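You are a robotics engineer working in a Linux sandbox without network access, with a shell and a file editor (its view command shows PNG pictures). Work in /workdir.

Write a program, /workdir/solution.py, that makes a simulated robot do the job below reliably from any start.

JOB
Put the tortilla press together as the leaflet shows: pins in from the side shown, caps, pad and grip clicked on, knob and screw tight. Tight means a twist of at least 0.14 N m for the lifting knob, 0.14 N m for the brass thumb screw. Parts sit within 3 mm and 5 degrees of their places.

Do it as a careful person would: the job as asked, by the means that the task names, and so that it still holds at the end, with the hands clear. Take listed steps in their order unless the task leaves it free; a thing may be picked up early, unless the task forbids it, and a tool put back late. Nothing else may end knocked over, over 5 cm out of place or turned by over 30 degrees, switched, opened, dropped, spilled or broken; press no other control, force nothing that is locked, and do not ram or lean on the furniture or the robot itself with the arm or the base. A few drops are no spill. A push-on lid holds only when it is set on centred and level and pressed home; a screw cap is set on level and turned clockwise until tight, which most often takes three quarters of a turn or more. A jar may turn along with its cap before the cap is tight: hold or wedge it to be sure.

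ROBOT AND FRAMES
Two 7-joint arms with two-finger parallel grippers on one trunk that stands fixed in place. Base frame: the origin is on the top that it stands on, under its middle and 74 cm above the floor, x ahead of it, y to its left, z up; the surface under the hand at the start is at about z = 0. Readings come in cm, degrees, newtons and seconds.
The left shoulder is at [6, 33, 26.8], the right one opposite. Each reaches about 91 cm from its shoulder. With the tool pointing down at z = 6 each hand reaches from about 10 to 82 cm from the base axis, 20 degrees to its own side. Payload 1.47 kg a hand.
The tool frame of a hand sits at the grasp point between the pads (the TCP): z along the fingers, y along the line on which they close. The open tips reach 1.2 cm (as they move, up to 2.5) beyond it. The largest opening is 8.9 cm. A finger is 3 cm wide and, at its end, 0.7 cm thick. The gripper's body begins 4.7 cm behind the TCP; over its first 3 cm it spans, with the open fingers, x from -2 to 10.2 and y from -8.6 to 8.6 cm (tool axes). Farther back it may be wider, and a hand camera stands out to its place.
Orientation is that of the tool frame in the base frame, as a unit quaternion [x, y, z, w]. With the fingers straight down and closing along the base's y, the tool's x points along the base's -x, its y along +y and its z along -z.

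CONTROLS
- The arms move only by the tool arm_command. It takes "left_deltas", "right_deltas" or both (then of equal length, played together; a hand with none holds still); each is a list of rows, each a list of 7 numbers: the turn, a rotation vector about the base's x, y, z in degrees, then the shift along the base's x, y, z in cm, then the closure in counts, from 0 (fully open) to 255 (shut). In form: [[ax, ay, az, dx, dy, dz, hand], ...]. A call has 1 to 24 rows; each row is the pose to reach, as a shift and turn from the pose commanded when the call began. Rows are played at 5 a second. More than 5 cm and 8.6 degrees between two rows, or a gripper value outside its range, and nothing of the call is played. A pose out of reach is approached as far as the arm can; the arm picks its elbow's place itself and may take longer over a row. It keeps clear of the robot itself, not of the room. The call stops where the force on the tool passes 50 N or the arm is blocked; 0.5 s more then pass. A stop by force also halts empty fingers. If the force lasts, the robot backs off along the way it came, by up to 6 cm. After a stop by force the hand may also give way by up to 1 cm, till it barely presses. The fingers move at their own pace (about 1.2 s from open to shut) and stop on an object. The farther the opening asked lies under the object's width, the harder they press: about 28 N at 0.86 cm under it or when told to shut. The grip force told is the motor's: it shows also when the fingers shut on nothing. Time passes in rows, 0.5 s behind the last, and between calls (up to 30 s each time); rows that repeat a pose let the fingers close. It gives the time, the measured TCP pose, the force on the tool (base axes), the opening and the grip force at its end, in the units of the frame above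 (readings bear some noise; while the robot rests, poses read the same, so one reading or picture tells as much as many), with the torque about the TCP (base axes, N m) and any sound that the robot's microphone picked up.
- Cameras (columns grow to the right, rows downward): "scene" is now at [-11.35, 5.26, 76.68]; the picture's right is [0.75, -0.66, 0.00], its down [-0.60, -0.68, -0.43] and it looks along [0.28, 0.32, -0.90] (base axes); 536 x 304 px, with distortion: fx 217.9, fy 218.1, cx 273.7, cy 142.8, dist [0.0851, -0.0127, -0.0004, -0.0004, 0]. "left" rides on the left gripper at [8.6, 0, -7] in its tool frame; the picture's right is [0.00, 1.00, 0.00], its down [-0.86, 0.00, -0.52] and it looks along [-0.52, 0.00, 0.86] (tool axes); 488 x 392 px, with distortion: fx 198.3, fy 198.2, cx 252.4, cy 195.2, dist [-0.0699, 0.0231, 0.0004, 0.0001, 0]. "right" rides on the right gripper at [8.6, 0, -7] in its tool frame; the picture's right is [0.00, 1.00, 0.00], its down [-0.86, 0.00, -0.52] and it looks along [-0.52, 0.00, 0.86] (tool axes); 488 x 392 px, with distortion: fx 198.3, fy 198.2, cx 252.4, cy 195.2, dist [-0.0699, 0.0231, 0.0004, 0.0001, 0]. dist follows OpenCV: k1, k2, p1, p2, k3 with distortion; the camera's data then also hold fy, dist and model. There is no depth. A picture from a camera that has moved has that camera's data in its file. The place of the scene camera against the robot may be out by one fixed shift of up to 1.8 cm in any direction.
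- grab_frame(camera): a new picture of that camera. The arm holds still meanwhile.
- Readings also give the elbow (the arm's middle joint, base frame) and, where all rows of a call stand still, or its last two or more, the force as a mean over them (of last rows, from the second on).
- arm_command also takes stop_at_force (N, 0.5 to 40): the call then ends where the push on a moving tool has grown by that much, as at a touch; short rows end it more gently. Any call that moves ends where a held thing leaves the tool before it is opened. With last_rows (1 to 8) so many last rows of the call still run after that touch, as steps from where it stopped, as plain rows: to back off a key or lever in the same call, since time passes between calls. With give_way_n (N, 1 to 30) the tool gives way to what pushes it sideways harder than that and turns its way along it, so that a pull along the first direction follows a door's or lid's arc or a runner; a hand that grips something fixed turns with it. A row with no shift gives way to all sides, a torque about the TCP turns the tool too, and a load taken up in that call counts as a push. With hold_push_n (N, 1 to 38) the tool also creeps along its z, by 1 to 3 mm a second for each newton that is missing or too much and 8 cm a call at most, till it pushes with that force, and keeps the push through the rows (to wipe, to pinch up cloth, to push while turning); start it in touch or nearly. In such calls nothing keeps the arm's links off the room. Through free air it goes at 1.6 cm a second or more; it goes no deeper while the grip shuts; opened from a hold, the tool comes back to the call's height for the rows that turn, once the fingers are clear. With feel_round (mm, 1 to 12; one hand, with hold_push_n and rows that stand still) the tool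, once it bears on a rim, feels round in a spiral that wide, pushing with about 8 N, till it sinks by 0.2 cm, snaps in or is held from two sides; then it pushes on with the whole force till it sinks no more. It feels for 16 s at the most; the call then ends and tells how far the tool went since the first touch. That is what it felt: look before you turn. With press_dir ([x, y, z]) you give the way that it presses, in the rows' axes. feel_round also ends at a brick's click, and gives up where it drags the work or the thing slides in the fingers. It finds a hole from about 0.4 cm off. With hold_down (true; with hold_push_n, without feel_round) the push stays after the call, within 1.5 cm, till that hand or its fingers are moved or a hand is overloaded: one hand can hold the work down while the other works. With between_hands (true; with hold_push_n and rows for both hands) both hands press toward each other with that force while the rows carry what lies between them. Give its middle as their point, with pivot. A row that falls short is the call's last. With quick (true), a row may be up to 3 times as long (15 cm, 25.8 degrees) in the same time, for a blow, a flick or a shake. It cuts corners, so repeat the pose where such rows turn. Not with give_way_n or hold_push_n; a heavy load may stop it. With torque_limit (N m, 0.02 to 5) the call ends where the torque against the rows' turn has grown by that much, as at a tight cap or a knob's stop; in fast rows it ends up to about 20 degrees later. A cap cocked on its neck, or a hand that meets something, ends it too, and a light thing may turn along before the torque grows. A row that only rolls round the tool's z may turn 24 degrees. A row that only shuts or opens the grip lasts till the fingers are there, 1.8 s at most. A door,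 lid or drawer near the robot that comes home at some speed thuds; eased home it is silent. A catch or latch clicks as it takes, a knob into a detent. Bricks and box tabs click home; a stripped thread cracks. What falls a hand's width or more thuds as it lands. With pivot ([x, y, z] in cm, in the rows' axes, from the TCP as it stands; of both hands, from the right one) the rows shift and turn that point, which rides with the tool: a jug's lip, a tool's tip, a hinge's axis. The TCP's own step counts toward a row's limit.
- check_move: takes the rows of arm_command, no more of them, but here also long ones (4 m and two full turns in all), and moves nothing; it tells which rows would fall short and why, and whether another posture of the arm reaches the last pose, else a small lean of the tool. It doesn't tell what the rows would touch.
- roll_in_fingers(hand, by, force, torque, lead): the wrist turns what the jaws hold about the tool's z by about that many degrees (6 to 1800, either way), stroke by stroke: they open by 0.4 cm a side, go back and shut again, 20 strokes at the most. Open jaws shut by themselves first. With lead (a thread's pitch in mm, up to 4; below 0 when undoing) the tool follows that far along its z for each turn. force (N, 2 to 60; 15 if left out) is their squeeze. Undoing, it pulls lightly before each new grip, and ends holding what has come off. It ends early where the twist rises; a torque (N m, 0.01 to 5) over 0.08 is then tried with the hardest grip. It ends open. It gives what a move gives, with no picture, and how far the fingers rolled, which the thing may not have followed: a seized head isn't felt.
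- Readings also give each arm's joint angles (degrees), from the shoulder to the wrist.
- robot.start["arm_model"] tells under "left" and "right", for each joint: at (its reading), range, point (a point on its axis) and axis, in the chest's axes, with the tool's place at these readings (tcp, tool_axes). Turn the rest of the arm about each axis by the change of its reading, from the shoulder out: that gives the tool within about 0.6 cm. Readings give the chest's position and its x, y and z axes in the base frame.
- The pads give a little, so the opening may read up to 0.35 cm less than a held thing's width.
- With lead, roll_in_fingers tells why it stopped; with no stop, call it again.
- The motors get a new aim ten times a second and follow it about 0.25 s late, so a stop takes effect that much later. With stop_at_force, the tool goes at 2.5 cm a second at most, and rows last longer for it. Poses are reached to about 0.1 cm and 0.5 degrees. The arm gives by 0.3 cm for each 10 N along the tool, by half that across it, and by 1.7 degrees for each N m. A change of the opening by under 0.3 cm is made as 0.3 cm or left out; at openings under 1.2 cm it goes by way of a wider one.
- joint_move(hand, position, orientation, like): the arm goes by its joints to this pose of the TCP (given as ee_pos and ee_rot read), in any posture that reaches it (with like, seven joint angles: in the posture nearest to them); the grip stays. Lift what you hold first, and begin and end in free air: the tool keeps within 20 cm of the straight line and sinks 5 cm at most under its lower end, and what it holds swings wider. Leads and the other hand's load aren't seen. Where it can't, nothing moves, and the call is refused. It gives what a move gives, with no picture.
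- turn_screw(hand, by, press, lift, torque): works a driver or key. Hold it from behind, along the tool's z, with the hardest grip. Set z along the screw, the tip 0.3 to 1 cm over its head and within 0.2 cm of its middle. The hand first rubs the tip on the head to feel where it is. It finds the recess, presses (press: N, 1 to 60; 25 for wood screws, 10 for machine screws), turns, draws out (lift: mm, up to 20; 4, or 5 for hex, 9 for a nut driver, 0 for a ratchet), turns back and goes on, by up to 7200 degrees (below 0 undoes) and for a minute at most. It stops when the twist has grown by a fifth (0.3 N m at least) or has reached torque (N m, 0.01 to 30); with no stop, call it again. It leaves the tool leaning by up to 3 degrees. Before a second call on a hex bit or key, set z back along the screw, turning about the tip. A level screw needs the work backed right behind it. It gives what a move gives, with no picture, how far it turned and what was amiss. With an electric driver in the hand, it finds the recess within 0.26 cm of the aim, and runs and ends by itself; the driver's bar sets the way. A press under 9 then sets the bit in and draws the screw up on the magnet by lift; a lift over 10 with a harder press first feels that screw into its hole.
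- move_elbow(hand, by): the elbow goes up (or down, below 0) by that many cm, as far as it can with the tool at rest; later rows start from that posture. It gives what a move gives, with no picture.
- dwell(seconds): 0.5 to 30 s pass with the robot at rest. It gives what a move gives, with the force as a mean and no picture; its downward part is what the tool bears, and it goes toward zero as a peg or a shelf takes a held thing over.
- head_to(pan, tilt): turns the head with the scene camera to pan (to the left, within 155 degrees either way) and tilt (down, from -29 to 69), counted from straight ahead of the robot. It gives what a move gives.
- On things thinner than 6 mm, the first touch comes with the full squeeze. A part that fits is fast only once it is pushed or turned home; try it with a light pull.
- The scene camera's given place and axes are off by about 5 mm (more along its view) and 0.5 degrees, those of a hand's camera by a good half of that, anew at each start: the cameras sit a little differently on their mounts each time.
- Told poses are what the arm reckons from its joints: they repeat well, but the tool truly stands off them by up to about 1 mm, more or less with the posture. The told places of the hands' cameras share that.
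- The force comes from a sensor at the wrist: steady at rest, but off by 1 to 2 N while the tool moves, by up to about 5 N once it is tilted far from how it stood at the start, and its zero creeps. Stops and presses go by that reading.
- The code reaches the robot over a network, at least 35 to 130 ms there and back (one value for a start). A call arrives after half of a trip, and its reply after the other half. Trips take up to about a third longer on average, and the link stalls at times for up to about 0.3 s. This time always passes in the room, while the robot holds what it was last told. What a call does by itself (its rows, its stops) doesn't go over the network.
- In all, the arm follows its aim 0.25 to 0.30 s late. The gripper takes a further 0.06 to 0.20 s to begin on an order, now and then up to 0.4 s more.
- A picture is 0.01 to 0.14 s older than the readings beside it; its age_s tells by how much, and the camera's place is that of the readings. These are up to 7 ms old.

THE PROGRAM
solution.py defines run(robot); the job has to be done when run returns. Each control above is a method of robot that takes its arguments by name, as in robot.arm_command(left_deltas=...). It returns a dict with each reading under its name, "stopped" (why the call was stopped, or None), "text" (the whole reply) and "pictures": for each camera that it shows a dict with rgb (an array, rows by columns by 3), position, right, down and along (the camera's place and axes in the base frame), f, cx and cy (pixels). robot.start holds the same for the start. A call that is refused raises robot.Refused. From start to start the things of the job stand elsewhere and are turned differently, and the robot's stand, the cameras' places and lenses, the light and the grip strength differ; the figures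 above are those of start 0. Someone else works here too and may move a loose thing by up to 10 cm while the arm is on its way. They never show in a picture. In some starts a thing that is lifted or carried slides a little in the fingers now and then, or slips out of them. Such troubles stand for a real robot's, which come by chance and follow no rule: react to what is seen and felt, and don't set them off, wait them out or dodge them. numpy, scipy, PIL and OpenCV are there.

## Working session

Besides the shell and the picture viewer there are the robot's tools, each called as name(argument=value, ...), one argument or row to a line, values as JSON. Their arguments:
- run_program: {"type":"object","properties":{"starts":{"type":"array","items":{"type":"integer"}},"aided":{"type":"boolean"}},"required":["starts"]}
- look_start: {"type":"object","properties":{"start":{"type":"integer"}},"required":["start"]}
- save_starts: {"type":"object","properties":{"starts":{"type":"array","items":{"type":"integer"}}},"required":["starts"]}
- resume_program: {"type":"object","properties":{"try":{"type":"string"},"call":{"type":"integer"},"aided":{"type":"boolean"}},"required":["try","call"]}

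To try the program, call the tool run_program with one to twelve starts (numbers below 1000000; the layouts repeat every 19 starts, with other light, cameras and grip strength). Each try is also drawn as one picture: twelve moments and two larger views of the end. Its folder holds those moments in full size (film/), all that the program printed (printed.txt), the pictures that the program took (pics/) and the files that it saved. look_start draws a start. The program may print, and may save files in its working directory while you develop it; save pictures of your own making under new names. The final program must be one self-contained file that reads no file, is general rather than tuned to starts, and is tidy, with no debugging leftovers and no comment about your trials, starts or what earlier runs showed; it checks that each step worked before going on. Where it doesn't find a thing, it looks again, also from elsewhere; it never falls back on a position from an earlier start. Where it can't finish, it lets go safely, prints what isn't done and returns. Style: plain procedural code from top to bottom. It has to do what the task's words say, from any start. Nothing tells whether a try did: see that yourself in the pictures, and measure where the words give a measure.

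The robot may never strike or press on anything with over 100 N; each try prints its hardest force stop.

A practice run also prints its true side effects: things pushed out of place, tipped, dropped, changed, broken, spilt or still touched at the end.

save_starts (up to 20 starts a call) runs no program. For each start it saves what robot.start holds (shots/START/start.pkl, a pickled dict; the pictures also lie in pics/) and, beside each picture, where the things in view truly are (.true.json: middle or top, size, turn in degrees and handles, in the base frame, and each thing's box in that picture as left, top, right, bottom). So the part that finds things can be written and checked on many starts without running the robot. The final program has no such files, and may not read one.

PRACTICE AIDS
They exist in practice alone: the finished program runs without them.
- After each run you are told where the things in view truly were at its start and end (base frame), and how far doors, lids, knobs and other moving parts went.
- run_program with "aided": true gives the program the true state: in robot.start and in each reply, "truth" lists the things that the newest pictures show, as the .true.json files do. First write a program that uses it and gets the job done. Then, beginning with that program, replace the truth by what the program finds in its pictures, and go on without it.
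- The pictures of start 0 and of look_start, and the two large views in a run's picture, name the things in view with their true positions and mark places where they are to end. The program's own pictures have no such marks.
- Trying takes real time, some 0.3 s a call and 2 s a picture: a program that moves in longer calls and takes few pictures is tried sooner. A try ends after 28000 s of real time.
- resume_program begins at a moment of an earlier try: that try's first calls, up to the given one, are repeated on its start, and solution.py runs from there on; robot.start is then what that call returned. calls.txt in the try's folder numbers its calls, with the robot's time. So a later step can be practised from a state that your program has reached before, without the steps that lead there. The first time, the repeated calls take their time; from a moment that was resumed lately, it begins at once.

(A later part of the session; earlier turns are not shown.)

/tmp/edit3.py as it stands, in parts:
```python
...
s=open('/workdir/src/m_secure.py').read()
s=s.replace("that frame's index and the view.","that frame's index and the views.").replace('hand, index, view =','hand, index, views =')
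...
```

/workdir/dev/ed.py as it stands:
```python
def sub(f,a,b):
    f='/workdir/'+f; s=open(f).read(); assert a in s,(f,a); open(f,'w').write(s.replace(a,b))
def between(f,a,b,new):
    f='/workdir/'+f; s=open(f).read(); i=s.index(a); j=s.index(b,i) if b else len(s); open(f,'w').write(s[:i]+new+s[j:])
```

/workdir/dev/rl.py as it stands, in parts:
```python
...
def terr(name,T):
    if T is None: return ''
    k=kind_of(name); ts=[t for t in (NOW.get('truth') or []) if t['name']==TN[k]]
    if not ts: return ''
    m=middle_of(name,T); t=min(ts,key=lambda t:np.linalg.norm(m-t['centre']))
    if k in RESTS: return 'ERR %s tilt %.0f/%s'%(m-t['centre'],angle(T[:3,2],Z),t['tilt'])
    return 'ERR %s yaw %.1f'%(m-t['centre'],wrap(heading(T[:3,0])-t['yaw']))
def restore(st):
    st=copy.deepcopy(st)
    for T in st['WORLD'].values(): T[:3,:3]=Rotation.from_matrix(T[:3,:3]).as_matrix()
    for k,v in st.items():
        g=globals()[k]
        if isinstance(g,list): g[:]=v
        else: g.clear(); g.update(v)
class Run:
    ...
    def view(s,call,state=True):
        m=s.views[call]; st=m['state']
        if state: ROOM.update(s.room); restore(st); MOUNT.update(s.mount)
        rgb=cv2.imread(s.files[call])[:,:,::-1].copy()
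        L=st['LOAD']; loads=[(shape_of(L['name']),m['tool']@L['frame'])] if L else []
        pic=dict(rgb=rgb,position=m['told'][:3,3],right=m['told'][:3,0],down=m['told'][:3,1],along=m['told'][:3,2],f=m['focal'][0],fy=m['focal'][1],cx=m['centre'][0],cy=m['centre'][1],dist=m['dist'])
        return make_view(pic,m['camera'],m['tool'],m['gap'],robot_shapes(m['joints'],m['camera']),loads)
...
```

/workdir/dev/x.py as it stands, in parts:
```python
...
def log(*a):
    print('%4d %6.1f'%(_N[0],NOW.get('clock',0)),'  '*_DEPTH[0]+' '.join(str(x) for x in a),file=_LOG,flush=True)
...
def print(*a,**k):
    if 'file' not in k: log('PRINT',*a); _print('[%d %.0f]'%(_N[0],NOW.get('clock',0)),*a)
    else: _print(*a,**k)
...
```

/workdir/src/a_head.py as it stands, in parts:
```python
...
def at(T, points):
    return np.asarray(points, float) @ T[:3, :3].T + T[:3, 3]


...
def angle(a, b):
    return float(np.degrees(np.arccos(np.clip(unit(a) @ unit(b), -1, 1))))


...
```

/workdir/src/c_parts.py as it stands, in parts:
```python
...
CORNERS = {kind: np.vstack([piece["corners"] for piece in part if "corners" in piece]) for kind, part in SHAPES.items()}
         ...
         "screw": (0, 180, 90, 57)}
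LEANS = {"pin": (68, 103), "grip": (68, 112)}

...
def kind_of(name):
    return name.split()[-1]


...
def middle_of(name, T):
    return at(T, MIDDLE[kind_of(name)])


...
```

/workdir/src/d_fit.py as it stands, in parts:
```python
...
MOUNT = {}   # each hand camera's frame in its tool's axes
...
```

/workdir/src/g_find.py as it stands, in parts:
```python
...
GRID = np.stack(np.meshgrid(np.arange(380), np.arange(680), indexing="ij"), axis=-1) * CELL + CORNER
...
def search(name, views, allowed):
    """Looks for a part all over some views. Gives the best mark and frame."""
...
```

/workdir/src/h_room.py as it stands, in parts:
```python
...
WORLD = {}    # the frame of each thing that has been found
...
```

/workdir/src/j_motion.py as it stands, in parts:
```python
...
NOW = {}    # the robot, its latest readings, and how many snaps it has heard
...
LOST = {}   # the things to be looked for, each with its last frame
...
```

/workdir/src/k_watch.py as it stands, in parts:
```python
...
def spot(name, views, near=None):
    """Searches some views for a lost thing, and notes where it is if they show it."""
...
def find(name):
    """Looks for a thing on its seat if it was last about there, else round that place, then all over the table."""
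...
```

View /workdir/v/s68.png

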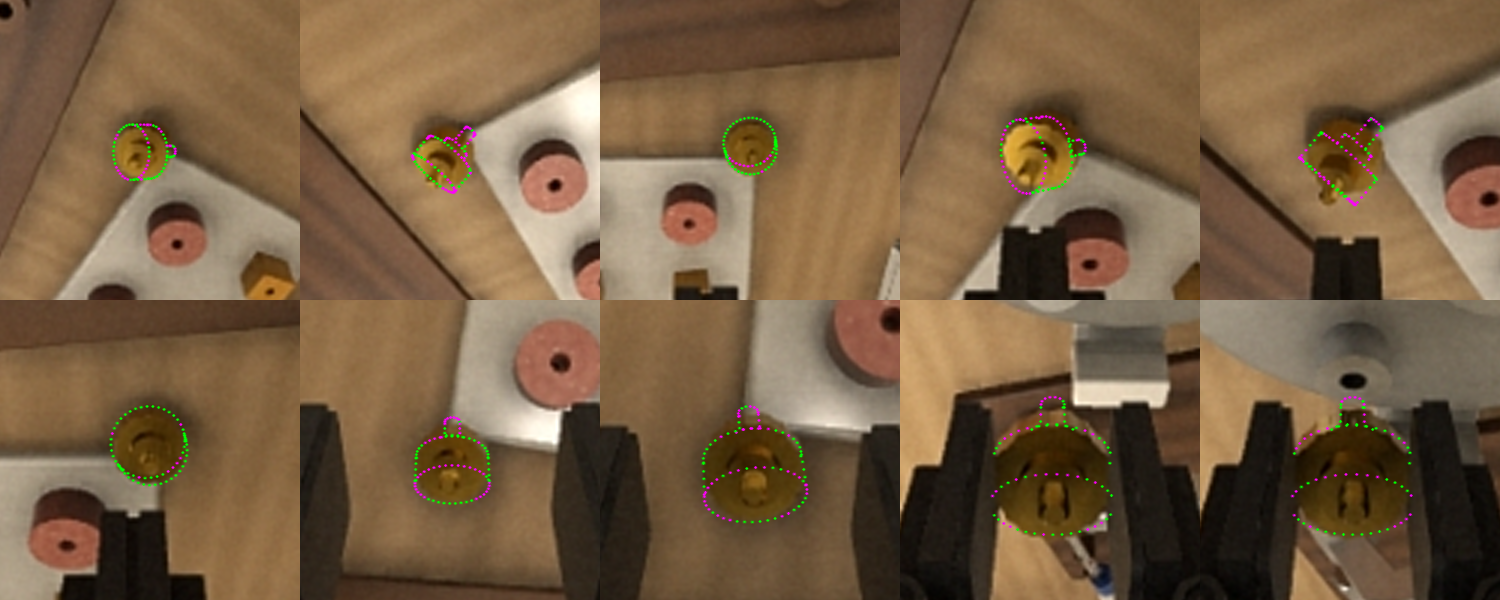

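```bash
cd /workdir; cat > /tmp/a.py <<'E'
exec(open('/workdir/dev/rl.py').read())
R=Run('044_start68')
_j=judged
def judged(name,T,views,*a,**k):
    r=_j(name,T,views,*a,**k); print('   try tilt %.0f -> %.0f mark %.2f low %.2f'%(angle(T[:3,2],Z),angle(r[1][:3,2],Z),r[0],at(r[1],CORNERS['screw'])[:,2].min()),terr(name,r[1])); return r
for leans in ((),(160,)):
  LEANS['screw']=leans
  for cs in ((251,253,255),(257,259,261)):
    vs=[R.view(c) for c in cs]
    allowed=np.linalg.norm(GRID-[44.8,-19],axis=-1)<5
    m,T=search('screw',vs,allowed); print(leans,cs,m,terr('screw',T))
E
python3 /tmp/a.py; grep -n "def resting" -A14 src/c_parts.py; grep -n "def rest_of" -A6 src/c_parts.py
```

```text
   try tilt 180 -> 180 mark 1.48 low 0.05 ERR [-0.05 -0.2  -0.34] tilt 180/160
   try tilt 180 -> 174 mark 1.60 low 0.22 ERR [ 0.   -0.11 -0.04] tilt 174/160
   try tilt 0 -> 0 mark 1.23 low -0.02 ERR [ 0.03  0.04 -0.41] tilt 0/160
   try tilt 0 -> 12 mark 1.45 low -0.94 ERR [-0.05 -0.11 -1.3 ] tilt 12/160
   try tilt 57 -> 57 mark 1.53 low -0.05 ERR [-0.47 -0.2  -0.81] tilt 57/160
   try tilt 57 -> 55 mark 1.58 low -0.42 ERR [-0.55 -0.32 -1.14] tilt 55/160
   try tilt 57 -> 57 mark 1.43 low -0.01 ERR [ 0.2  -0.68 -0.76] tilt 57/160
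   try tilt 57 -> 47 mark 1.51 low -0.40 ERR [ 0.14 -0.69 -1.02] tilt 47/160
   try tilt 57 -> 57 mark 1.46 low -0.04 ERR [-0.43 -0.46 -0.8 ] tilt 57/160
   try tilt 57 -> 55 mark 1.57 low -0.43 ERR [-0.45 -0.58 -1.15] tilt 55/160
   try tilt 57 -> 57 mark 1.43 low 0.00 ERR [ 0.36 -0.48 -0.75] tilt 57/160
   try tilt 57 -> 58 mark 1.47 low 0.05 ERR [ 0.36 -0.49 -0.69] tilt 58/160
   try tilt 57 -> 57 mark 1.40 low -0.02 ERR [-0.48 -0.06 -0.78] tilt 57/160
   try tilt 57 -> 48 mark 1.53 low -0.55 ERR [-0.52 -0.08 -1.17] tilt 48/160
() (251, 253, 255) 1.4770345064460255 ERR [-0.47 -0.2  -0.81] tilt 57/160
   try tilt 180 -> 180 mark 1.19 low 0.05 ERR [-0.12 -0.12 -0.34] tilt 180/160
   try tilt 180 -> 170 mark 1.42 low 0.10 ERR [-0.02 -0.1  -0.1 ] tilt 170/160
   try tilt 0 -> 0 mark 0.88 low 0.00 ERR [ 0.19  0.29 -0.39] tilt 0/160
   try tilt 0 -> 7 mark 0.85 low 0.17 ERR [ 0.42  0.59 -0.2 ] tilt 7/160
   try tilt 57 -> 57 mark 1.23 low -0.03 ERR [ 0.3  -0.53 -0.79] tilt 57/160
   try tilt 57 -> 59 mark 1.24 low -0.14 ERR [ 0.24 -0.59 -0.87] tilt 59/160
   try tilt 57 -> 57 mark 1.23 low 0.01 ERR [ 0.58  0.1  -0.75] tilt 57/160
   try tilt 57 -> 60 mark 1.23 low -0.01 ERR [ 0.61  0.06 -0.72] tilt 60/160
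   try tilt 57 -> 57 mark 1.19 low -0.01 ERR [ 0.49 -0.24 -0.77] tilt 57/160
   try tilt 57 -> 60 mark 1.20 low -0.10 ERR [ 0.49 -0.28 -0.81] tilt 60/160
   try tilt 57 -> 57 mark 1.26 low 0.00 ERR [ 0.1  -0.56 -0.75] tilt 57/160
   try tilt 57 -> 55 mark 1.22 low -0.03 ERR [ 0.11 -0.55 -0.76] tilt 55/160
   try tilt 57 -> 57 mark 1.18 low -0.08 ERR [-0.38 -0.45 -0.84] tilt 57/160
   try tilt 57 -> 49 mark 1.46 low -0.54 ERR [-0.45 -0.48 -1.18] tilt 49/160
() (257, 259, 261) 1.1110613456209195 ERR [ 0.1  -0.56 -0.75] tilt 57/160
   try tilt 180 -> 180 mark 1.48 low 0.05 ERR [-0.05 -0.2  -0.34] tilt 180/160
   try tilt 180 -> 174 mark 1.60 low 0.22 ERR [ 0.   -0.11 -0.04] tilt 174/160
   try tilt 0 -> 0 mark 1.23 low -0.02 ERR [ 0.03  0.04 -0.41] tilt 0/160
   try tilt 0 -> 12 mark 1.45 low -0.94 ERR [-0.05 -0.11 -1.3 ] tilt 12/160
   try tilt 160 -> 160 mark 1.65 low -0.00 ERR [ 0.03  0.04 -0.04] tilt 160/160
   try tilt 160 -> 158 mark 1.61 low 0.02 ERR [0.09 0.03 0.01] tilt 158/160
   try tilt 160 -> 163 mark 1.61 low 0.06 ERR [ 0.01  0.01 -0.03] tilt 163/160
   try tilt 160 -> 158 mark 1.57 low 0.01 ERR [ 0.16 -0.06 -0.01] tilt 158/160
   try tilt 57 -> 57 mark 1.53 low -0.05 ERR [-0.47 -0.2  -0.81] tilt 57/160
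   try tilt 57 -> 55 mark 1.58 low -0.42 ERR [-0.55 -0.32 -1.14] tilt 55/160
(160,) (251, 253, 255) 1.4770345064460255 ERR [-0.47 -0.2  -0.81] tilt 57/160
   try tilt 180 -> 180 mark 1.19 low 0.05 ERR [-0.12 -0.12 -0.34] tilt 180/160
   try tilt 180 -> 170 mark 1.42 low 0.10 ERR [-0.02 -0.1  -0.1 ] tilt 170/160
   try tilt 0 -> 0 mark 0.88 low 0.00 ERR [ 0.19  0.29 -0.39] tilt 0/160
   try tilt 0 -> 7 mark 0.85 low 0.17 ERR [ 0.42  0.59 -0.2 ] tilt 7/160
   try tilt 160 -> 159 mark 1.58 low -0.08 ERR [-0.01  0.03 -0.11] tilt 159/160
   try tilt 160 -> 159 mark 1.59 low -0.08 ERR [-0.01  0.03 -0.11] tilt 159/160
   try tilt 160 -> 160 mark 1.59 low -0.05 ERR [ 0.    0.02 -0.09] tilt 160/160
   try tilt 160 -> 165 mark 1.36 low 0.09 ERR [-0.09 -0.03 -0.02] tilt 165/160
   try tilt 160 -> 162 mark 1.33 low 0.04 ERR [-0.17 -0.04 -0.03] tilt 162/160
(160,) (257, 259, 261) 1.247788947716615 ERR [-0.01  0.03 -0.11] tilt 159/160
125:def resting(name, middle, yaw, tilt=0.0, floor=0.0):
126-    """The frame of a part that lies on a floor with its middle over a point."""
127-    kind = kind_of(name)
128-    R = turn(Z, yaw) @ turn(Y, tilt) @ turn(X, -11.2 if kind == "lever" else 0)
129-    lowest = 0.0 if kind == "base" else (CORNERS[kind] @ R[2]).min()
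130-    return frame((*(np.asarray(middle)[:2] - (R @ MIDDLE[kind])[:2]), floor - lowest), R)
131-
132-
133-def rest_of(name, T):
134-    return min(RESTS.get(kind_of(name), (0,)), key=lambda tilt: abs(tilt - angle(T[:3, 2], Z)))
135-
136-
137-def tip_reach(opening):
138-    """How far the finger tips reach beyond the tool's origin."""
139-    return np.sqrt(5.5 ** 2 - (3.55 - (OPEN_GAP - opening) / 2) ** 2) - 3.0
133:def rest_of(name, T):
134-    return min(RESTS.get(kind_of(name), (0,)), key=lambda tilt: abs(tilt - angle(T[:3, 2], Z)))
135-
136-
137-def tip_reach(opening):
138-    """How far the finger tips reach beyond the tool's origin."""
139-    return np.sqrt(5.5 ** 2 - (3.55 - (OPEN_GAP - opening) / 2) ** 2) - 3.0
```

```bash
cd /workdir; cat dev/t_search.py; ls runs | grep -c .; ls runs | cut -c1-3 | uniq -c | tail -12; du -sh runs; df -h /workdir | tail -1
```

```text
"""Offline: search for the round loose parts in the first survey and in the three-view finds."""
exec(open('/workdir/dev/rl.py').read())
import re
for r in sys.argv[1:]:
    R=Run(r); lines=open(R.dir+'/log.txt').read().split('\n'); cs=sorted(R.views)
    for l in lines:
        m=re.match(r'\s*(\d+) +[\d.]+ +search (.*) mark ([\d.]+) (.*)',l)
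        if not m or kind_of(m[2]) not in RESTS: continue
        c,name=int(m[1]),m[2]; prev=[x for x in cs if x<=c]
        far=R.views[prev[-1]]['tool'][2,3]>30
        use=prev[-6:] if far else prev[-3:]
        views=[R.view(x) for x in use]
        truth=[t for x in use for t in R.views[x]['state']['NOW']['truth']]
        if c<40:
            st=[s for s in R.states if s[0]>=c][0][2]; restore(st); MOUNT.update(R.mount); WORLD.pop(name,None)
        NOW['truth']=truth
        near=None if far else LOST.get(name)
        LOST[name]=near; WORLD.pop(name,None)
        _s=search; got=[]
        def search(*a):
            got.append(_s(*a)); return got[-1]
        t0=time.time(); spot(name,views,near); search=_s
        mk,T=got[-1]
        print(r[4:],c,name,'far' if far else 'near','%.2f'%mk,terr(name,T),'| old',m[3],m[4][m[4].find('ERR'):][:40],'%.1fs'%(time.time()-t0))
118
      1 033
      1 034
      1 035
     12 036
      1 037
     12 038
      1 039
      1 040
     12 041
      1 042
      1 043
     12 044
2.8G	runs
/dev/vda        252G  4.3G   77G   6% /
```

```bash
cd /workdir; rs=$(ls runs | grep "^04[14]_"); (python3 dev/t_search.py $rs > /tmp/s_old.txt 2>&1 &) ; sed 's/^import re/import re; LEANS.update(screw=(160,),knob=(160,),pad=(20,160))/' dev/t_search.py > /tmp/t2.py; timeout 560 python3 /tmp/t2.py $rs > /tmp/s_new.txt 2>&1; wc -l /tmp/s_old.txt /tmp/s_new.txt
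```

```text
   9 /tmp/s_old.txt
   9 /tmp/s_new.txt
  18 total
```

```bash
cd /workdir; cat /tmp/s_new.txt; grep -n "seen closely" src/*.py | head
```

```text
start50 37 pad far 1.79 ERR [-14.92  -9.47   0.86] tilt 137/0 | old 1.75 ERR [ 0.08  0.13 -0.03] tilt 0/0 cpu 2.7 3.2s
start50 37 knob far 1.49 ERR [-0.13  0.03 -0.08] tilt 0/0 | old 1.49 ERR [-0.13  0.03 -0.08] tilt 0/0 cpu 4.5 4.8s
start50 37 screw far 1.71 ERR [ 0.04  0.12 -0.  ] tilt 0/0 | old 1.70 ERR [ 0.03  0.12 -0.  ] tilt 0/0 cpu 3.5 4.6s
Traceback (most recent call last):
  File "/tmp/t2.py", line 22, in <module>
    t0=time.time(); spot(name,views,near); search=_s
                    ~~~~^^^^^^^^^^^^^^^^^
  File "<string>", line 61, in spot
ValueError: operands could not be broadcast together with shapes (380,680,2) (2,4) 
```

```bash
cd /workdir; cat > dev/t_search.py <<'E'
"""Offline: repeats the logged searches for round parts, old and changed."""
exec(open('/workdir/dev/rl.py').read())
import re
LEANS.update(screw=(160,),knob=(160,))
for r in sys.argv[1:]:
    R=Run(r); lines=open(R.dir+'/log.txt').read().split('\n'); cs=sorted(R.views)
    for l in lines:
        m=re.match(r'\s*(\d+) +[\d.]+ +search (.*) mark ([\d.]+) (.*)',l)
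        if not m or kind_of(m[2]) not in ('screw','knob'): continue
        c,name=int(m[1]),m[2]; prev=[x for x in cs if x<=c]
        far=R.views[prev[-1]]['tool'][2,3]>30
        use=prev[-6:] if far else prev[-3:]
        views=[R.view(x) for x in use]
        truth=[t for x in use for t in R.views[x]['state']['NOW']['truth']]
        if c<45 and far:
            st=[s for s in R.states if s[0]>=c][0][2]; restore(st); MOUNT.update(R.mount); WORLD.pop(name,None)
        NOW['truth']=truth
        near=None if far else middle_of(name,LOST[name])
        LOST[name]=LOST.get(name); WORLD.pop(name,None)
        _s=search; got=[]
        def search(*a):
            got.append(_s(*a)); return got[-1]
        t0=time.time(); spot(name,views,near); search=_s
        mk,T=got[-1]
        print(r[4:],c,name,'far' if far else 'near','%.2f'%mk,terr(name,T),'| old',m[3],m[4][m[4].find('ERR'):].split('cpu')[0],flush=True)
E
(timeout 570 python3 dev/t_search.py $(ls runs | grep "^041_") > /tmp/s_a.txt 2>&1 &) ; timeout 570 python3 dev/t_search.py $(ls runs | grep "^044_") > /tmp/s_b.txt 2>&1; sleep 5; cat /tmp/s_a.txt /tmp/s_b.txt | python3 -c "
import sys,re
n=0
for l in sys.stdin:
    t=re.findall(r'tilt (\d+)/(\d+)',l); n+=1
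    if len(t)<2 or t[0]!=t[1] or abs(int(t[0][0])-int(t[0][1]))>8: print(l,end='')
print(n)"
```

```text
start68 255 screw near 1.48 ERR [-0.47 -0.2  -0.81] tilt 57/160 | old 1.48 ERR [-0.47 -0.2  -0.81] tilt 57/160 
start68 261 screw near 1.25 ERR [-0.01  0.03 -0.11] tilt 159/160 | old 1.11 ERR [ 0.1  -0.56 -0.75] tilt 57/160 
start68 301 screw near 1.36 ERR [ 0.66 -0.14 -0.37] tilt 57/180 | old 1.36 ERR [ 0.66 -0.14 -0.37] tilt 57/180 
108
```

```bash
cd /workdir; python3 - <<'E'
exec(open('/workdir/dev/ed.py').read())
sub('src/c_parts.py','LEANS = {"pin": (68, 103), "grip": (68, 112)}','LEANS = {"pin": (68, 103), "grip": (68, 112), "knob": (160,), "screw": (160,)}')
E
cat src/b_shapes.py src/c_parts.py
```

```text
# ---------------------------------------------------------------- shapes
# A part is a list of convex pieces. Each has sharp edges (points with their directions), planes that
# bound it, for hiding what lies behind, and, if it is round, the data for its outline.

SPACING = 0.2


def line(a, b):
    a, b = np.array(a, float), np.array(b, float)
    n = max(2, int(np.linalg.norm(b - a) / SPACING + 0.37))
    return {"points": a + np.outer((np.arange(n) + 0.5) / n, b - a), "along": np.tile(unit(b - a), (n, 1))}


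def ring(centre, normal, radius, first=0.0, last=360.0):
    u, v, _ = axes_about(normal).T
    n = int(np.clip(np.radians(last - first) * radius / SPACING + 0.37, 14, 150))
    t = np.radians(first + (last - first) * (np.arange(n) + 0.5) / n)[:, None]
    return {"points": np.array(centre, float) + radius * (np.cos(t) * u + np.sin(t) * v),
            "along": np.cos(t) * v - np.sin(t) * u}


def joined(edges, **more):
    return {"points": np.vstack([np.zeros((0, 3))] + [e["points"] for e in edges]),
            "along": np.vstack([np.zeros((0, 3))] + [e["along"] for e in edges]), **more}


def prism(section, x0, x1, edges=True):
    """A convex anticlockwise section in y and z, drawn out along x."""
    lines, planes = [], [[1, 0, 0, x1], [-1, 0, 0, -x0]]
    for a, b in zip(section, section[1:] + section[:1]):
        normal = unit([0, b[1] - a[1], a[0] - b[0]])
        planes.append([*normal, normal[1:] @ a])
        lines += [line((x0, *a), (x1, *a)), line((x0, *a), (x0, *b)), line((x1, *a), (x1, *b))]
    corners = np.array([(x, *corner) for corner in section for x in (x0, x1)], float)
    return joined(lines if edges else [], planes=np.array(planes, float), corners=corners)


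def block(x0, x1, y0, y1, z0, z1, edges=True):
    return prism([(y0, z0), (y1, z0), (y1, z1), (y0, z1)], min(x0, x1), max(x0, x1), edges)


def rod(a, b, ra, rb=None, ends=(True, True)):
    a, b, rb = np.array(a, float), np.array(b, float), ra if rb is None else rb
    u, v, w = axes_about(b - a).T
    sides = 32 if ra > 3 else 16
    t = np.linspace(0, 2 * np.pi, sides, endpoint=False)[:, None]
    out = np.cos(t) * u + np.sin(t) * v
    normals = unit(out + w * (ra - rb) / np.linalg.norm(b - a))
    planes = np.c_[normals, np.sum(normals * (a + out * ra * np.cos(np.pi / sides)), axis=1)]
    planes = np.vstack([planes, [*w, w @ b], [*-w, -w @ a]])
    rims = [ring(c, w, r) for c, r, wanted in zip((a, b), (ra, rb), ends) if wanted]
    return joined(rims, planes=planes, corners=np.vstack([a + ra * out, b + rb * out]), round=(a, b, ra, rb))


def upright(x, y, z0, z1, r0, r1=None, ends=(True, True)):
    return rod((x, y, z0), (x, y, z1), r0, r1, ends)


def placed(part, T):
    """A part's pieces in those axes in which its frame is T."""
    pieces = []
    for piece in part:
        pieces.append({"points": at(T, piece["points"]), "along": piece["along"] @ T[:3, :3].T})
        if "planes" in piece:
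            normals = piece["planes"][:, :3] @ T[:3, :3].T
            pieces[-1].update(planes=np.c_[normals, piece["planes"][:, 3] + normals @ T[:3, 3]], corners=at(T, piece["corners"]))
        if "round" in piece:
            pieces[-1]["round"] = (*at(T, piece["round"][:2]), *piece["round"][2:])
    return pieces


def edges_from(part, eye):
    """The sharp edges of a part, and the outlines of its round pieces as seen from the eye."""
    edges = list(part)
    for piece in part:
        if "round" in piece:
            a, b, ra, rb = piece["round"]
            u, v, w = axes_about(b - a, eye - a).T
            lean = (ra - rb) / np.linalg.norm(b - a)
            c = np.clip((ra - lean * (eye - a) @ w) / max((eye - a) @ u, 1e-6), -1, 1)
            for side in (-1, 1):
                out = c * u + side * np.sqrt(1 - c * c) * v
                edges.append(line(a + ra * out, b + rb * out))
    edges = joined(edges)
    return edges["points"], edges["along"]


def hidden_by(part, eye, points):
    hidden = np.zeros(len(points), bool)
    for piece in part:
        if "planes" in piece:
            normals, limits = piece["planes"][:, :3], piece["planes"][:, 3] - 0.025
            rate = (eye - points) @ normals.T
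            cut = (limits - points @ normals.T) / np.where(abs(rate) < 1e-9, 1e-9, rate)
            enter = np.where(rate <= -1e-9, cut, 0).max(axis=1)
            leave = np.where(rate > -1e-9, cut, 1).min(axis=1)
            hidden |= np.maximum(enter, 0) < leave
    return hidden


# ---------------------------------------------------------------- the parts
# The press has its origin under the middle of the base; y points to the plate's hinge, x to the liner's tab.
# Round parts have their origin at the end that goes on first, and z pointing away from it.

HINGE_Y, HINGE_Z, LUG_X = 9.6, 3.6, 2.9
BOARD_TOP = 0.8
OPEN_GAP = 8.9


def base_shape():
    part = [upright(0, 0, 0.5, 2.15, 7.8, ends=(True, False)), ring((0, 0, 2.56), Z, 7.8, 14, 346),
            ring((0, 0, 2.56), Z, 7.13, 14, 346)]
    for end in (-1, 1):
        top, half = (3.33, LUG_X) if end > 0 else (3.44, 2.73)
        part += [block(-LUG_X, LUG_X, *sorted((end * 7.0, end * 11.4)), 0.5, 2.4, edges=False),
                 block(-LUG_X, LUG_X, *sorted((end * 10.85, end * 11.4)), 2.3, 3.33, edges=False),
                 line((-half, end * 11.4, top), (half, end * 11.4, top)),
                 line((-half, end * 10.85, top), (half, end * 10.85, top)),
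                 line((-LUG_X, end * 11.4, 0.5), (LUG_X, end * 11.4, 0.5))]
        for side in (-1, 1):
            inner, outer, y = side * 1.89, side * 2.89, end * HINGE_Y
            part += [line((side * half, end * 11.4, top), (side * half, end * 10.85, top)),
                     line((outer, end * 11.4, 0.5), (outer, end * 11.4, 3.33)),
                     line((outer, end * 7.3, 0.5), (outer, end * 11.4, 0.5)),
                     line((outer, end * 7.3, 2.4), (outer, end * 8.4, 2.4)),
                     line((outer, end * 8.4, 2.4), (inner, end * 8.4, 2.4)),
                     rod((inner, y, HINGE_Z), (outer, y, HINGE_Z), 1.18, ends=(False, False)),
                     block(inner, outer, y - 1.18, y + 1.18, 2.3, HINGE_Z, edges=False)]
            for x in (inner, outer):
                part += [ring((x, y, HINGE_Z), X, 1.18, 0, 180), ring((x, y, HINGE_Z), X, 0.44),
                         line((x, end * 8.42, 2.4), (x, end * 8.42, HINGE_Z))]
    return part


def board_shape():
    part = [block(-10.5, 10.5, -14, 14, 0, BOARD_TOP), block(-8.4, -6.7, 6.2, 7.2, BOARD_TOP, 5.2, edges=False),
            upright(6.4, 10.8, BOARD_TOP, 2.05, 0.9, ends=(False, True))]
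    part += [block(x - 0.3, x + 0.3, y - 0.7, y + 0.7, BOARD_TOP, 2.1, edges=False) for x in (-0.55, 3.8) for y in (-11.42, -6.42)]
    part += [block(8.5, 8.95, y - 0.1, y + 0.1, BOARD_TOP, 1.8, edges=False) for y in (-12.42, -10.42, -7.42, -5.42)]
    return part + [block(x - 0.1, x + 0.1, y - 0.3, y + 0.3, BOARD_TOP, 1.8, edges=False) for x in (-2.15, 0.45) for y in (3.1, 8.4)]


def barrel(y, z):
    return [rod((-1.8, y, z), (1.8, y, z), 1.19), ring((-1.8, y, z), X, 0.43), ring((1.8, y, z), X, 0.43)]


def bore(z, radius):
    return ring((0, 0, z), Z, radius)


SHAPES = {
    "base": base_shape(),
    "liner": [upright(0, 0, 0, 0.35, 7.0, ends=(False, False)), ring((0, 0, 0.35), Z, 7.0, 13.5, 346.5),
              line((6.85, 1.6, 0.35), (8.6, 1.6, 0.35)), line((6.85, -1.6, 0.35), (8.6, -1.6, 0.35)),
              block(8.62, 9.98, -1.6, 1.6, 0, 2.4)],
    "plate": [upright(0, 0, 0, 0.58, 7.8, ends=(False, True)), block(-0.55, 0.55, -5.45, 7.4, 0.55, 2.07),
              upright(0, 0, 0.58, 2.16, 1.2), upright(0, 0, 2.16, 3.05, 0.37),
              upright(-5, -2.2, 0.58, 1.12, 0.79), upright(-5, -2.2, 1.12, 2.26, 0.24),
              upright(5, -2.2, 0.58, 1.85, 0.9), ring((5, -2.2, 1.85), Z, 0.3),
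              block(-1.8, 1.8, 7.0, 9.2, 0.2, 1.28)] + barrel(HINGE_Y, 1.1),
    "lever": [prism([(2.37, 2.62), (12.5, 2.62), (12.5, 3.87), (1.13, 3.87)], -0.68, 0.68),
              prism([(-0.45, 0.8), (1.03, 0.8), (2.37, 2.62), (1.13, 3.87)], -0.68, 0.68),
              rod((0, 12.5, 3.25), (0, 19.36, 3.25), 0.59, ends=(False, False)),
              rod((0, 19.36, 3.25), (0, 19.65, 3.25), 0.59, 0.4, ends=(False, True))] + barrel(0, 0),
    "pin": [upright(0, 0, 0, 0.35, 0.14, 0.28, ends=(True, False)), upright(0, 0, 0.35, 7.3, 0.28, ends=(False, False)),
            upright(0, 0, 7.3, 9.1, 0.78)],
    "cap": [upright(0, 0, 0, 1.78, 0.79), bore(0, 0.36)],
    "grip": [upright(0, 0, 0, 7.5, 1.09), upright(0, 0, 7.5, 7.8, 1.09, 0.82, ends=(False, True)), bore(0, 0.73)],
    "pad": [upright(0, 0, 0, 1.27, 1.2), upright(0, 0, 1.27, 1.4, 1.2, 1.05, ends=(False, False)), bore(0, 0.45)],
    "knob": [upright(0, 0, 0, 1.6, 0.78), upright(0, 0, 1.6, 2.6, 1.39),
             upright(0, 0, 2.6, 2.9, 1.39, 1.1, ends=(False, True)), bore(0, 0.3)],
    "screw": [upright(0, 0, 0, 1.0, 0.27), upright(0, 0, 1.0, 1.5, 0.6), upright(0, 0, 1.5, 2.62, 1.25)],
    "board": board_shape(),
}
PLAIN = {**SHAPES, "pin": [upright(0, 0, 7.3, 9.1, 0.62)]}   # what shows its own colour: the rest of a pin mirrors the table
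CORNERS = {kind: np.vstack([piece["corners"] for piece in part if "corners" in piece]) for kind, part in SHAPES.items()}
MIDDLE = {kind: (points.min(axis=0) + points.max(axis=0)) / 2 for kind, points in CORNERS.items()}
COLOUR = {"base": "red", "board": "brown", "liner": "white", "plate": "metal", "lever": "metal", "pin": "metal",
          "cap": "blue", "grip": "dark", "pad": "white", "knob": "dark", "screw": "gold"}
BULK = {**MIDDLE, "knob": 2.0 * Z, "screw": 1.95 * Z}   # the middle of what shows most
FACE = {"cap": 0.6, "pad": 0.8}   # the radius at which an end face shows round the hole
END_FOR_END = frame(Z * 7.8, turn(X, 180))   # the black grip looks much the same either way round
# The tilts of the axis at which a round part can lie at rest, and some at which it may lean on something.
RESTS = {"pin": (85.5,), "cap": (90, 0, 180), "grip": (90,), "pad": (0, 180, 90), "knob": (0, 180, 90, 69),
         "screw": (0, 180, 90, 57)}
LEANS = {"pin": (68, 103), "grip": (68, 112), "knob": (160,), "screw": (160,)}

# Each part's place in the press: the part that bears it, and its frame there.
SEATS = {
    "liner": ("base", frame((0, 0, 2.2))),
    "plate": ("base", frame((0, 0, 2.55))),
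    "back pin": ("base", frame((4.3, HINGE_Y, HINGE_Z), axes_about(-X, Z))),
    "back cap": ("base", frame((3.05, HINGE_Y, HINGE_Z), axes_about(X, Z))),
    "pad": ("plate", frame((0, 0, 2.16))),
    "knob": ("plate", frame((-5, -2.2, 1.12))),
    "screw": ("plate", frame((5, -2.2, 0.85))),
    "lever": ("base", frame((0, -HINGE_Y, HINGE_Z))),
    "front pin": ("base", frame((4.3, -HINGE_Y, HINGE_Z), axes_about(-X, Z))),
    "front cap": ("base", frame((3.05, -HINGE_Y, HINGE_Z), axes_about(X, Z))),
    "grip": ("lever", frame((0, 12.45, 3.25), axes_about(Y, Z))),
}
# The cradles of the parts board.
CRADLES = {
    "lever": frame((-7.55, -10.5, 2.0)),
    "grip": frame((-0.85, 1.8, 1.9), axes_about(Y, Z)),
    "back pin": frame((6.35, -6.42, 2.1), axes_about(-X, Z)),
    "front pin": frame((6.35, -11.42, 2.1), axes_about(-X, Z)),
    "back cap": frame((7.95, -6.42, 1.6), axes_about(X, Z)),
    "front cap": frame((7.95, -11.42, 1.6), axes_about(X, Z)),
}


def kind_of(name):
    return name.split()[-1]


def shape_of(name):
    return SHAPES[kind_of(name)]


def middle_of(name, T):
    return at(T, MIDDLE[kind_of(name)])


def resting(name, middle, yaw, tilt=0.0, floor=0.0):
    """The frame of a part that lies on a floor with its middle over a point."""
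    kind = kind_of(name)
    R = turn(Z, yaw) @ turn(Y, tilt) @ turn(X, -11.2 if kind == "lever" else 0)
    lowest = 0.0 if kind == "base" else (CORNERS[kind] @ R[2]).min()
    return frame((*(np.asarray(middle)[:2] - (R @ MIDDLE[kind])[:2]), floor - lowest), R)


def rest_of(name, T):
    return min(RESTS.get(kind_of(name), (0,)), key=lambda tilt: abs(tilt - angle(T[:3, 2], Z)))


def tip_reach(opening):
    """How far the finger tips reach beyond the tool's origin."""
    return np.sqrt(5.5 ** 2 - (3.55 - (OPEN_GAP - opening) / 2) ** 2) - 3.0


def finger_shapes(opening):
    """The pads, with their edges, and the rest of the gripper as far as it hides things."""
    tip, part = tip_reach(opening), []
    for side in (-1, 1):
        y = side * opening / 2
        part += [block(-1.5, 1.5, *sorted((y, y + side * 0.72)), tip - 3.7, tip),
                 block(-1.2, 1.2, *sorted((y + side * 0.3, y + side * 1.4)), tip - 5.0, tip - 1.6, edges=False),
                 block(-1.8, 1.8, *sorted((y + side * 0.1, y + side * 2.2)), -5.0, tip - 3.4, edges=False),
                 block(-1.8, 1.8, *sorted((y + side * 0.5, y + side * 5.0)), -7.0, -2.9, edges=False)]
    return part + [block(-2.3, 2.3, -5.5, 5.5, -8, -4.5, edges=False)]
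```

```bash
cd /workdir; cat src/f_arms.py src/h_room.py; cat $(ls src/[a-y]_*.py) > /tmp/final.py; python3 - <<'E'
import ast,re,collections
s=open('/tmp/final.py').read(); t=ast.parse(s)
defs=[]
for n in t.body:
    if isinstance(n,(ast.FunctionDef,ast.ClassDef)): defs.append(n.name)
    elif isinstance(n,ast.Assign):
        for x in n.targets:
            defs+= [y.id for y in ast.walk(x) if isinstance(y,ast.Name)]
use=collections.Counter(n.id for n in ast.walk(t) if isinstance(n,ast.Name) and isinstance(n.ctx,ast.Load))
print('unused',[d for d in defs if not use[d]]); print('dups',[d for d,c in collections.Counter(defs).items() if c>1])
for f in ast.walk(t):
    if isinstance(f,ast.FunctionDef):
        st={n.id for n in ast.walk(f) if isinstance(n,ast.Name) and isinstance(n.ctx,ast.Store)}|{a.arg for a in f.args.args}
        ld={n.id for n in ast.walk(f) if isinstance(n,ast.Name) and isinstance(n.ctx,ast.Load)}
        if st-ld-{'_'}: print(f.name,st-ld-{'_'})
print(max(map(len,s.split('\n'))),sum(len(l)>140 for l in s.split('\n')),s.count('\n'))
E
```

```text
# ---------------------------------------------------------------- the arms' geometry

HANDS = ("left", "right")
OTHER = {"left": "right", "right": "left"}
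SHOULDER = {"left": np.array([6.0, 33.0, 26.8]), "right": np.array([6.0, -33.0, 26.8])}
LINKS = np.array([[0, 0, 0], [0, 0, 0], [0, 0, 29.3], [5.25, 0, 0], [-7.75, 0, 34.25], [0, 0, 0], [-7.6, 0, 9.7]])
JOINT_LOW = np.array([-171, -112, -171, 1, -171, -91, -171.0])
JOINT_HIGH = np.array([171, 114, 171, 178.5, 171, 174, 171.0])


def chain(hand, joints):
    """For rows of joint angles: the tool's frames, and the place and axis of each joint."""
    side = -1.0 if hand == "left" else 1.0
    R, p, places, axes = np.tile(np.eye(3), (len(joints), 1, 1)), SHOULDER[hand], [], []
    for i, angles in enumerate(np.radians(joints).T):
        p, axis = p + R @ LINKS[i], Y if i % 2 else Z * side
        places.append(p)
        axes.append(R @ axis)
        R = R @ Rotation.from_rotvec(np.outer(angles, axis)).as_matrix()
    tools = np.tile(np.eye(4), (len(joints), 1, 1))
    tools[:, :3, :3], tools[:, :3, 3] = R * [-1, -1, 1], p + R[:, :, 2] * 15.0
    return tools, np.stack(places, axis=1), np.stack(axes, axis=1)


def postures(hand, tools):
    """Joint angles, with the elbow up, for each of some tool frames; and which of the frames they reach."""
    side = -1.0 if hand == "left" else 1.0
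    wrist = tools[:, :3, 3] - tools[:, :3, 2] * 24.7 - SHOULDER[hand]
    q = np.tile([0, -10, 0, 120, 0, 70, 0.0], (len(tools), 1))
    q[:, 0] = side * np.degrees(np.arctan2(wrist[:, 1], wrist[:, 0]))
    rest = chain(hand, q)[0][:, :3, :3].transpose(0, 2, 1) @ tools[:, :3, :3]
    q[:, 6] = side * np.degrees(np.arctan2(rest[:, 1, 0] - rest[:, 0, 1], rest[:, 0, 0] + rest[:, 1, 1]))
    for count in range(32):
        reached, places, axes = chain(hand, q)
        turns = Rotation.from_matrix(tools[:, :3, :3] @ reached[:, :3, :3].transpose(0, 2, 1)).as_rotvec()
        error = np.c_[tools[:, :3, 3] - reached[:, :3, 3], 20 * turns]
        J = np.concatenate([np.cross(axes, reached[:, None, :3, 3] - places), 20 * axes], axis=2)
        if count > 20:
            J *= ((q > JOINT_LOW) & (q < JOINT_HIGH))[:, :, None]
        solver = J @ np.linalg.inv(J.transpose(0, 2, 1) @ J + 0.3 * np.eye(6))
        step = np.degrees(solver @ error[:, :, None])
        if count < 18:
            step += (np.eye(7) - solver @ J.transpose(0, 2, 1)) @ (q * [0, 0, -0.5, 0, -0.1, 0, 0])[:, :, None]
        q = q + step[:, :, 0] / np.maximum(1, abs(step).max(axis=1) / 20)
        q[:, 6] = wrap(q[:, 6])
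        q = np.clip(q, JOINT_LOW, JOINT_HIGH)
    return q, np.linalg.norm(error, axis=1) < 0.05


def pointing_down(position, yaw, lean=0.0):
    """The tool pointing down with its camera towards yaw, its tip swung away from that side by lean."""
    return frame(position, turn(Z, yaw) @ turn(Y, lean) @ np.diag([1.0, -1.0, -1.0]))


def robot_shapes(joints, viewer):
    """The trunk and the arms, roughly, as they may show in the picture of one hand's camera."""
    part = [upright(0, 0, 0, 8, 5.8), rod((0, 0, 8), (-3, 0, 25), 4.5), rod((-3, 0, 25), (-6, 0, 45), 4.5)]
    for hand in HANDS:
        tools, places, _ = chain(hand, np.array([joints[hand]], float))
        foot, links = SHOULDER[hand] * [1, 1, 0], places[0]
        bones = [(foot, links[1], 5.6), (links[1], links[2], 8), (links[3], links[4], 6.5)]
        if hand != viewer:
            bones.append((links[5], tools[0, :3, 3], 11))
        part.append(upright(foot[0], foot[1], 0, 1.5, 6.8))
        part += [rod(a + (b - a) * k / 4, a + (b - a) * (k + 1) / 4, r) for a, b, r in bones for k in range(4)]
    return part


# ---------------------------------------------------------------- what stands where

WORLD = {}    # the frame of each thing that has been found
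BEARER = {}   # what a thing is cradled by or fitted to
DONE = set()  # the parts that are home and checked
ROOM = {"sheets": np.clip(1.65 * (GRID[..., 0] - 50), 0, 28), "strange": np.zeros(GRID.shape[:2], np.uint8)}


def put(name, T):
    """Notes a thing's frame; what it bears goes along with it."""
    if name in ("base", "board"):
        T = flat(T[0, 3], T[1, 3], heading(T[:3, 0]))
    for other, bearer in BEARER.items():
        if bearer == name and name in WORLD:
            put(other, T @ inverse(WORLD[name]) @ WORLD[other])
    WORLD[name] = T


def seat_of(name):
    bearer, place = SEATS[name]
    return WORLD[bearer] @ place


def family(name):
    """The names of all that a thing bears."""
    return [member for other, bearer in BEARER.items() if bearer == name for member in [other] + family(other)]


def borne_by(name, T, but=()):
    """The shapes and frames of what a thing bears, were it at T."""
    return [(shape_of(other), T @ inverse(WORLD[name]) @ WORLD[other]) for other in family(name) if other not in but]


def neighbours(name, T, but=()):
    """The shapes and frames of what may hide a thing, were it at T."""
    return borne_by(name, T, but) + [(shape_of(other), place) for other, place in all_but(name, *family(name)).items()
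                                     if np.linalg.norm(middle_of(other, place) - middle_of(name, T)) < 22]


def heights(things):
    """A map of how high some named frames' parts stand."""
    top = np.zeros(GRID.shape[:2], np.float32)
    pieces = [at(T, piece["corners"]) for name, T in things.items() for piece in shape_of(name) if "corners" in piece]
    for corners in sorted(pieces, key=lambda corners: corners[:, 2].max()):
        fill_hull(top, (corners[:, :2] - CORNER)[:, ::-1] / CELL, corners[:, 2].max())
    return top


def all_but(*names):
    return {name: T for name, T in WORLD.items() if name not in names}


def footprint(things, margin):
    return grown((heights(things) > 0).astype(np.uint8), int(margin / CELL)) > 0


def map_room(views):
    """Maps the bare table, the things that are not the job's, and the leaflets that lean at the back."""
    (wood, grey), seen = from_above(views, ("wood", "metal"), 0.0)
    known = footprint(WORLD, 2.0)
    strange = cv2.morphologyEx(((wood < 0.3) & ~known).astype(np.uint8), cv2.MORPH_OPEN, np.ones((5, 5), np.uint8))
    depth, first = GRID[..., 0], int((47 - CORNER[0]) / CELL)
    paper = ((strange > 0) & (grey > 0.3)).astype(np.uint8)
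    paper |= grown(paper, 6) & known & ~footprint(WORLD, 0.5)
    foot = 47 + CELL * ((paper > 0) | (seen == 0) | (depth > 70))[first:].argmax(axis=0)
    foot = cv2.erode(cv2.medianBlur(foot[None].astype(np.float32), 5), np.ones((1, 9), np.uint8))
    sheets = np.where(depth > foot, np.minimum(1.65 * (depth - foot) + 1.0, 28), 0).astype(np.float32)
    bare = cv2.morphologyEx(((strange == 0) & (seen > 0) & (sheets == 0)).astype(np.uint8), cv2.MORPH_OPEN, np.ones((9, 9), np.uint8))
    patches = cv2.connectedComponents(bare, connectivity=4)[1]
    ROOM.update(sheets=sheets, strange=strange * (sheets == 0) * (seen > 0), bare=patches == np.bincount(patches[bare > 0]).argmax())


def obstacles(*without):
    """Maps of heights: exact, with a narrow margin and with a wide one; and a map of the strange things."""
    exact = np.maximum(heights(all_but(*without)), ROOM["sheets"])
    return exact, grown(exact, 1), grown(exact, 5), grown(ROOM["strange"].astype(np.float32), 1)


def box_points(x, y, z, spacing):
    """Points on the faces of a box, and of its mirror image in y."""
    sides = [np.linspace(a, b, int(np.ceil((b - a) / spacing)) + 1) for a, b in (x, y, z)]
    points = np.stack(np.meshgrid(*sides), axis=-1).reshape(-1, 3)
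    points = points[((points == [x[0], y[0], z[0]]) | (points == [x[1], y[1], z[1]])).any(axis=1)]
    return np.unique(np.vstack([points, points * [1, -1, 1]]).round(3), axis=0)


def finger_points(opening):
    tip, y = tip_reach(opening), opening / 2
    return np.vstack([box_points((-1.35, 1.35), (y + 0.15, y + 0.55), (tip - 0.7, tip), 0.7),
                      box_points((-1.35, 1.35), (y + 1.05, y + 1.05), (tip - 3.5, tip - 1.65), 1.0)])


def body_points(opening):
    return np.vstack([box_points((-0.8, 0.8), (opening / 2 + 1.5, opening / 2 + 2), (-3.0, -2.0), 2),
                      box_points((-0.8, 0.8), (4.0, 4.2 + opening / 2), (-6.0, -4.5), 2),
                      box_points((-2.2, 2.2), (-5, 5), (-4.7, -4.7), 2.5), box_points((-3.7, 3.7), (-5, 5), (-26, -11), 5),
                      box_points((7.2, 10.3), (-1.4, 1.4), (-9, -6), 3.1), box_points((-6, -6), (-1.8, 1.8), (-15, -9.6), 3)])


def spread(tools, points):
    return (points.astype(np.float32) @ tools[:, :3, :3].transpose(0, 2, 1).astype(np.float32)) + tools[:, None, :3, 3].astype(np.float32)


def headroom(points, top):
    """For each set of points, the least height over a map."""
    return (points[..., 2] - top[cells(points)]).min(axis=-1)


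def room_from_robot(hand, points):
    """For each set of points, the least distance left to the trunk and to the arms' pedestals."""
    def away(centre):
        return np.linalg.norm(points[..., :2] - centre[:2], axis=-1)
    height = points[..., 2]
    pedestal = np.where((height > 3.3) & (height < 9), 7.6, 6.5)
    own, other = (away(SHOULDER[arm] + 1.2 * X) for arm in (hand, OTHER[hand]))
    return np.min([away(np.zeros(2)) - 5.2, own - pedestal, other - np.where(height > 15, 11.0, pedestal)], axis=0).min(axis=-1)


unused []
dups []
149 10 1983
```

```bash
cd /workdir; grep -h "slipped" runs/0[2-4]*/printed.txt | sed 's/.*\] //' | sort | uniq -c; grep -l "slipped" runs/0[2-4]*/printed.txt | tr '\n' ' '; echo
```

```text
      2 back cap: the back cap has slipped out of the fingers
      1 front cap: the front cap has slipped out of the fingers
      2 grip: the grip has slipped out of the fingers
      1 lever: the lever has slipped out of the fingers
      1 liner: the liner has slipped out of the fingers
      1 plate: the plate has slipped out of the fingers
      1 screw: the screw has slipped out of the fingers
runs/027_start4/printed.txt runs/032_start18/printed.txt runs/036_start13/printed.txt runs/036_start21/printed.txt runs/038_start21/printed.txt runs/038_start33/printed.txt runs/041_start51/printed.txt runs/044_start68/printed.txt 
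```

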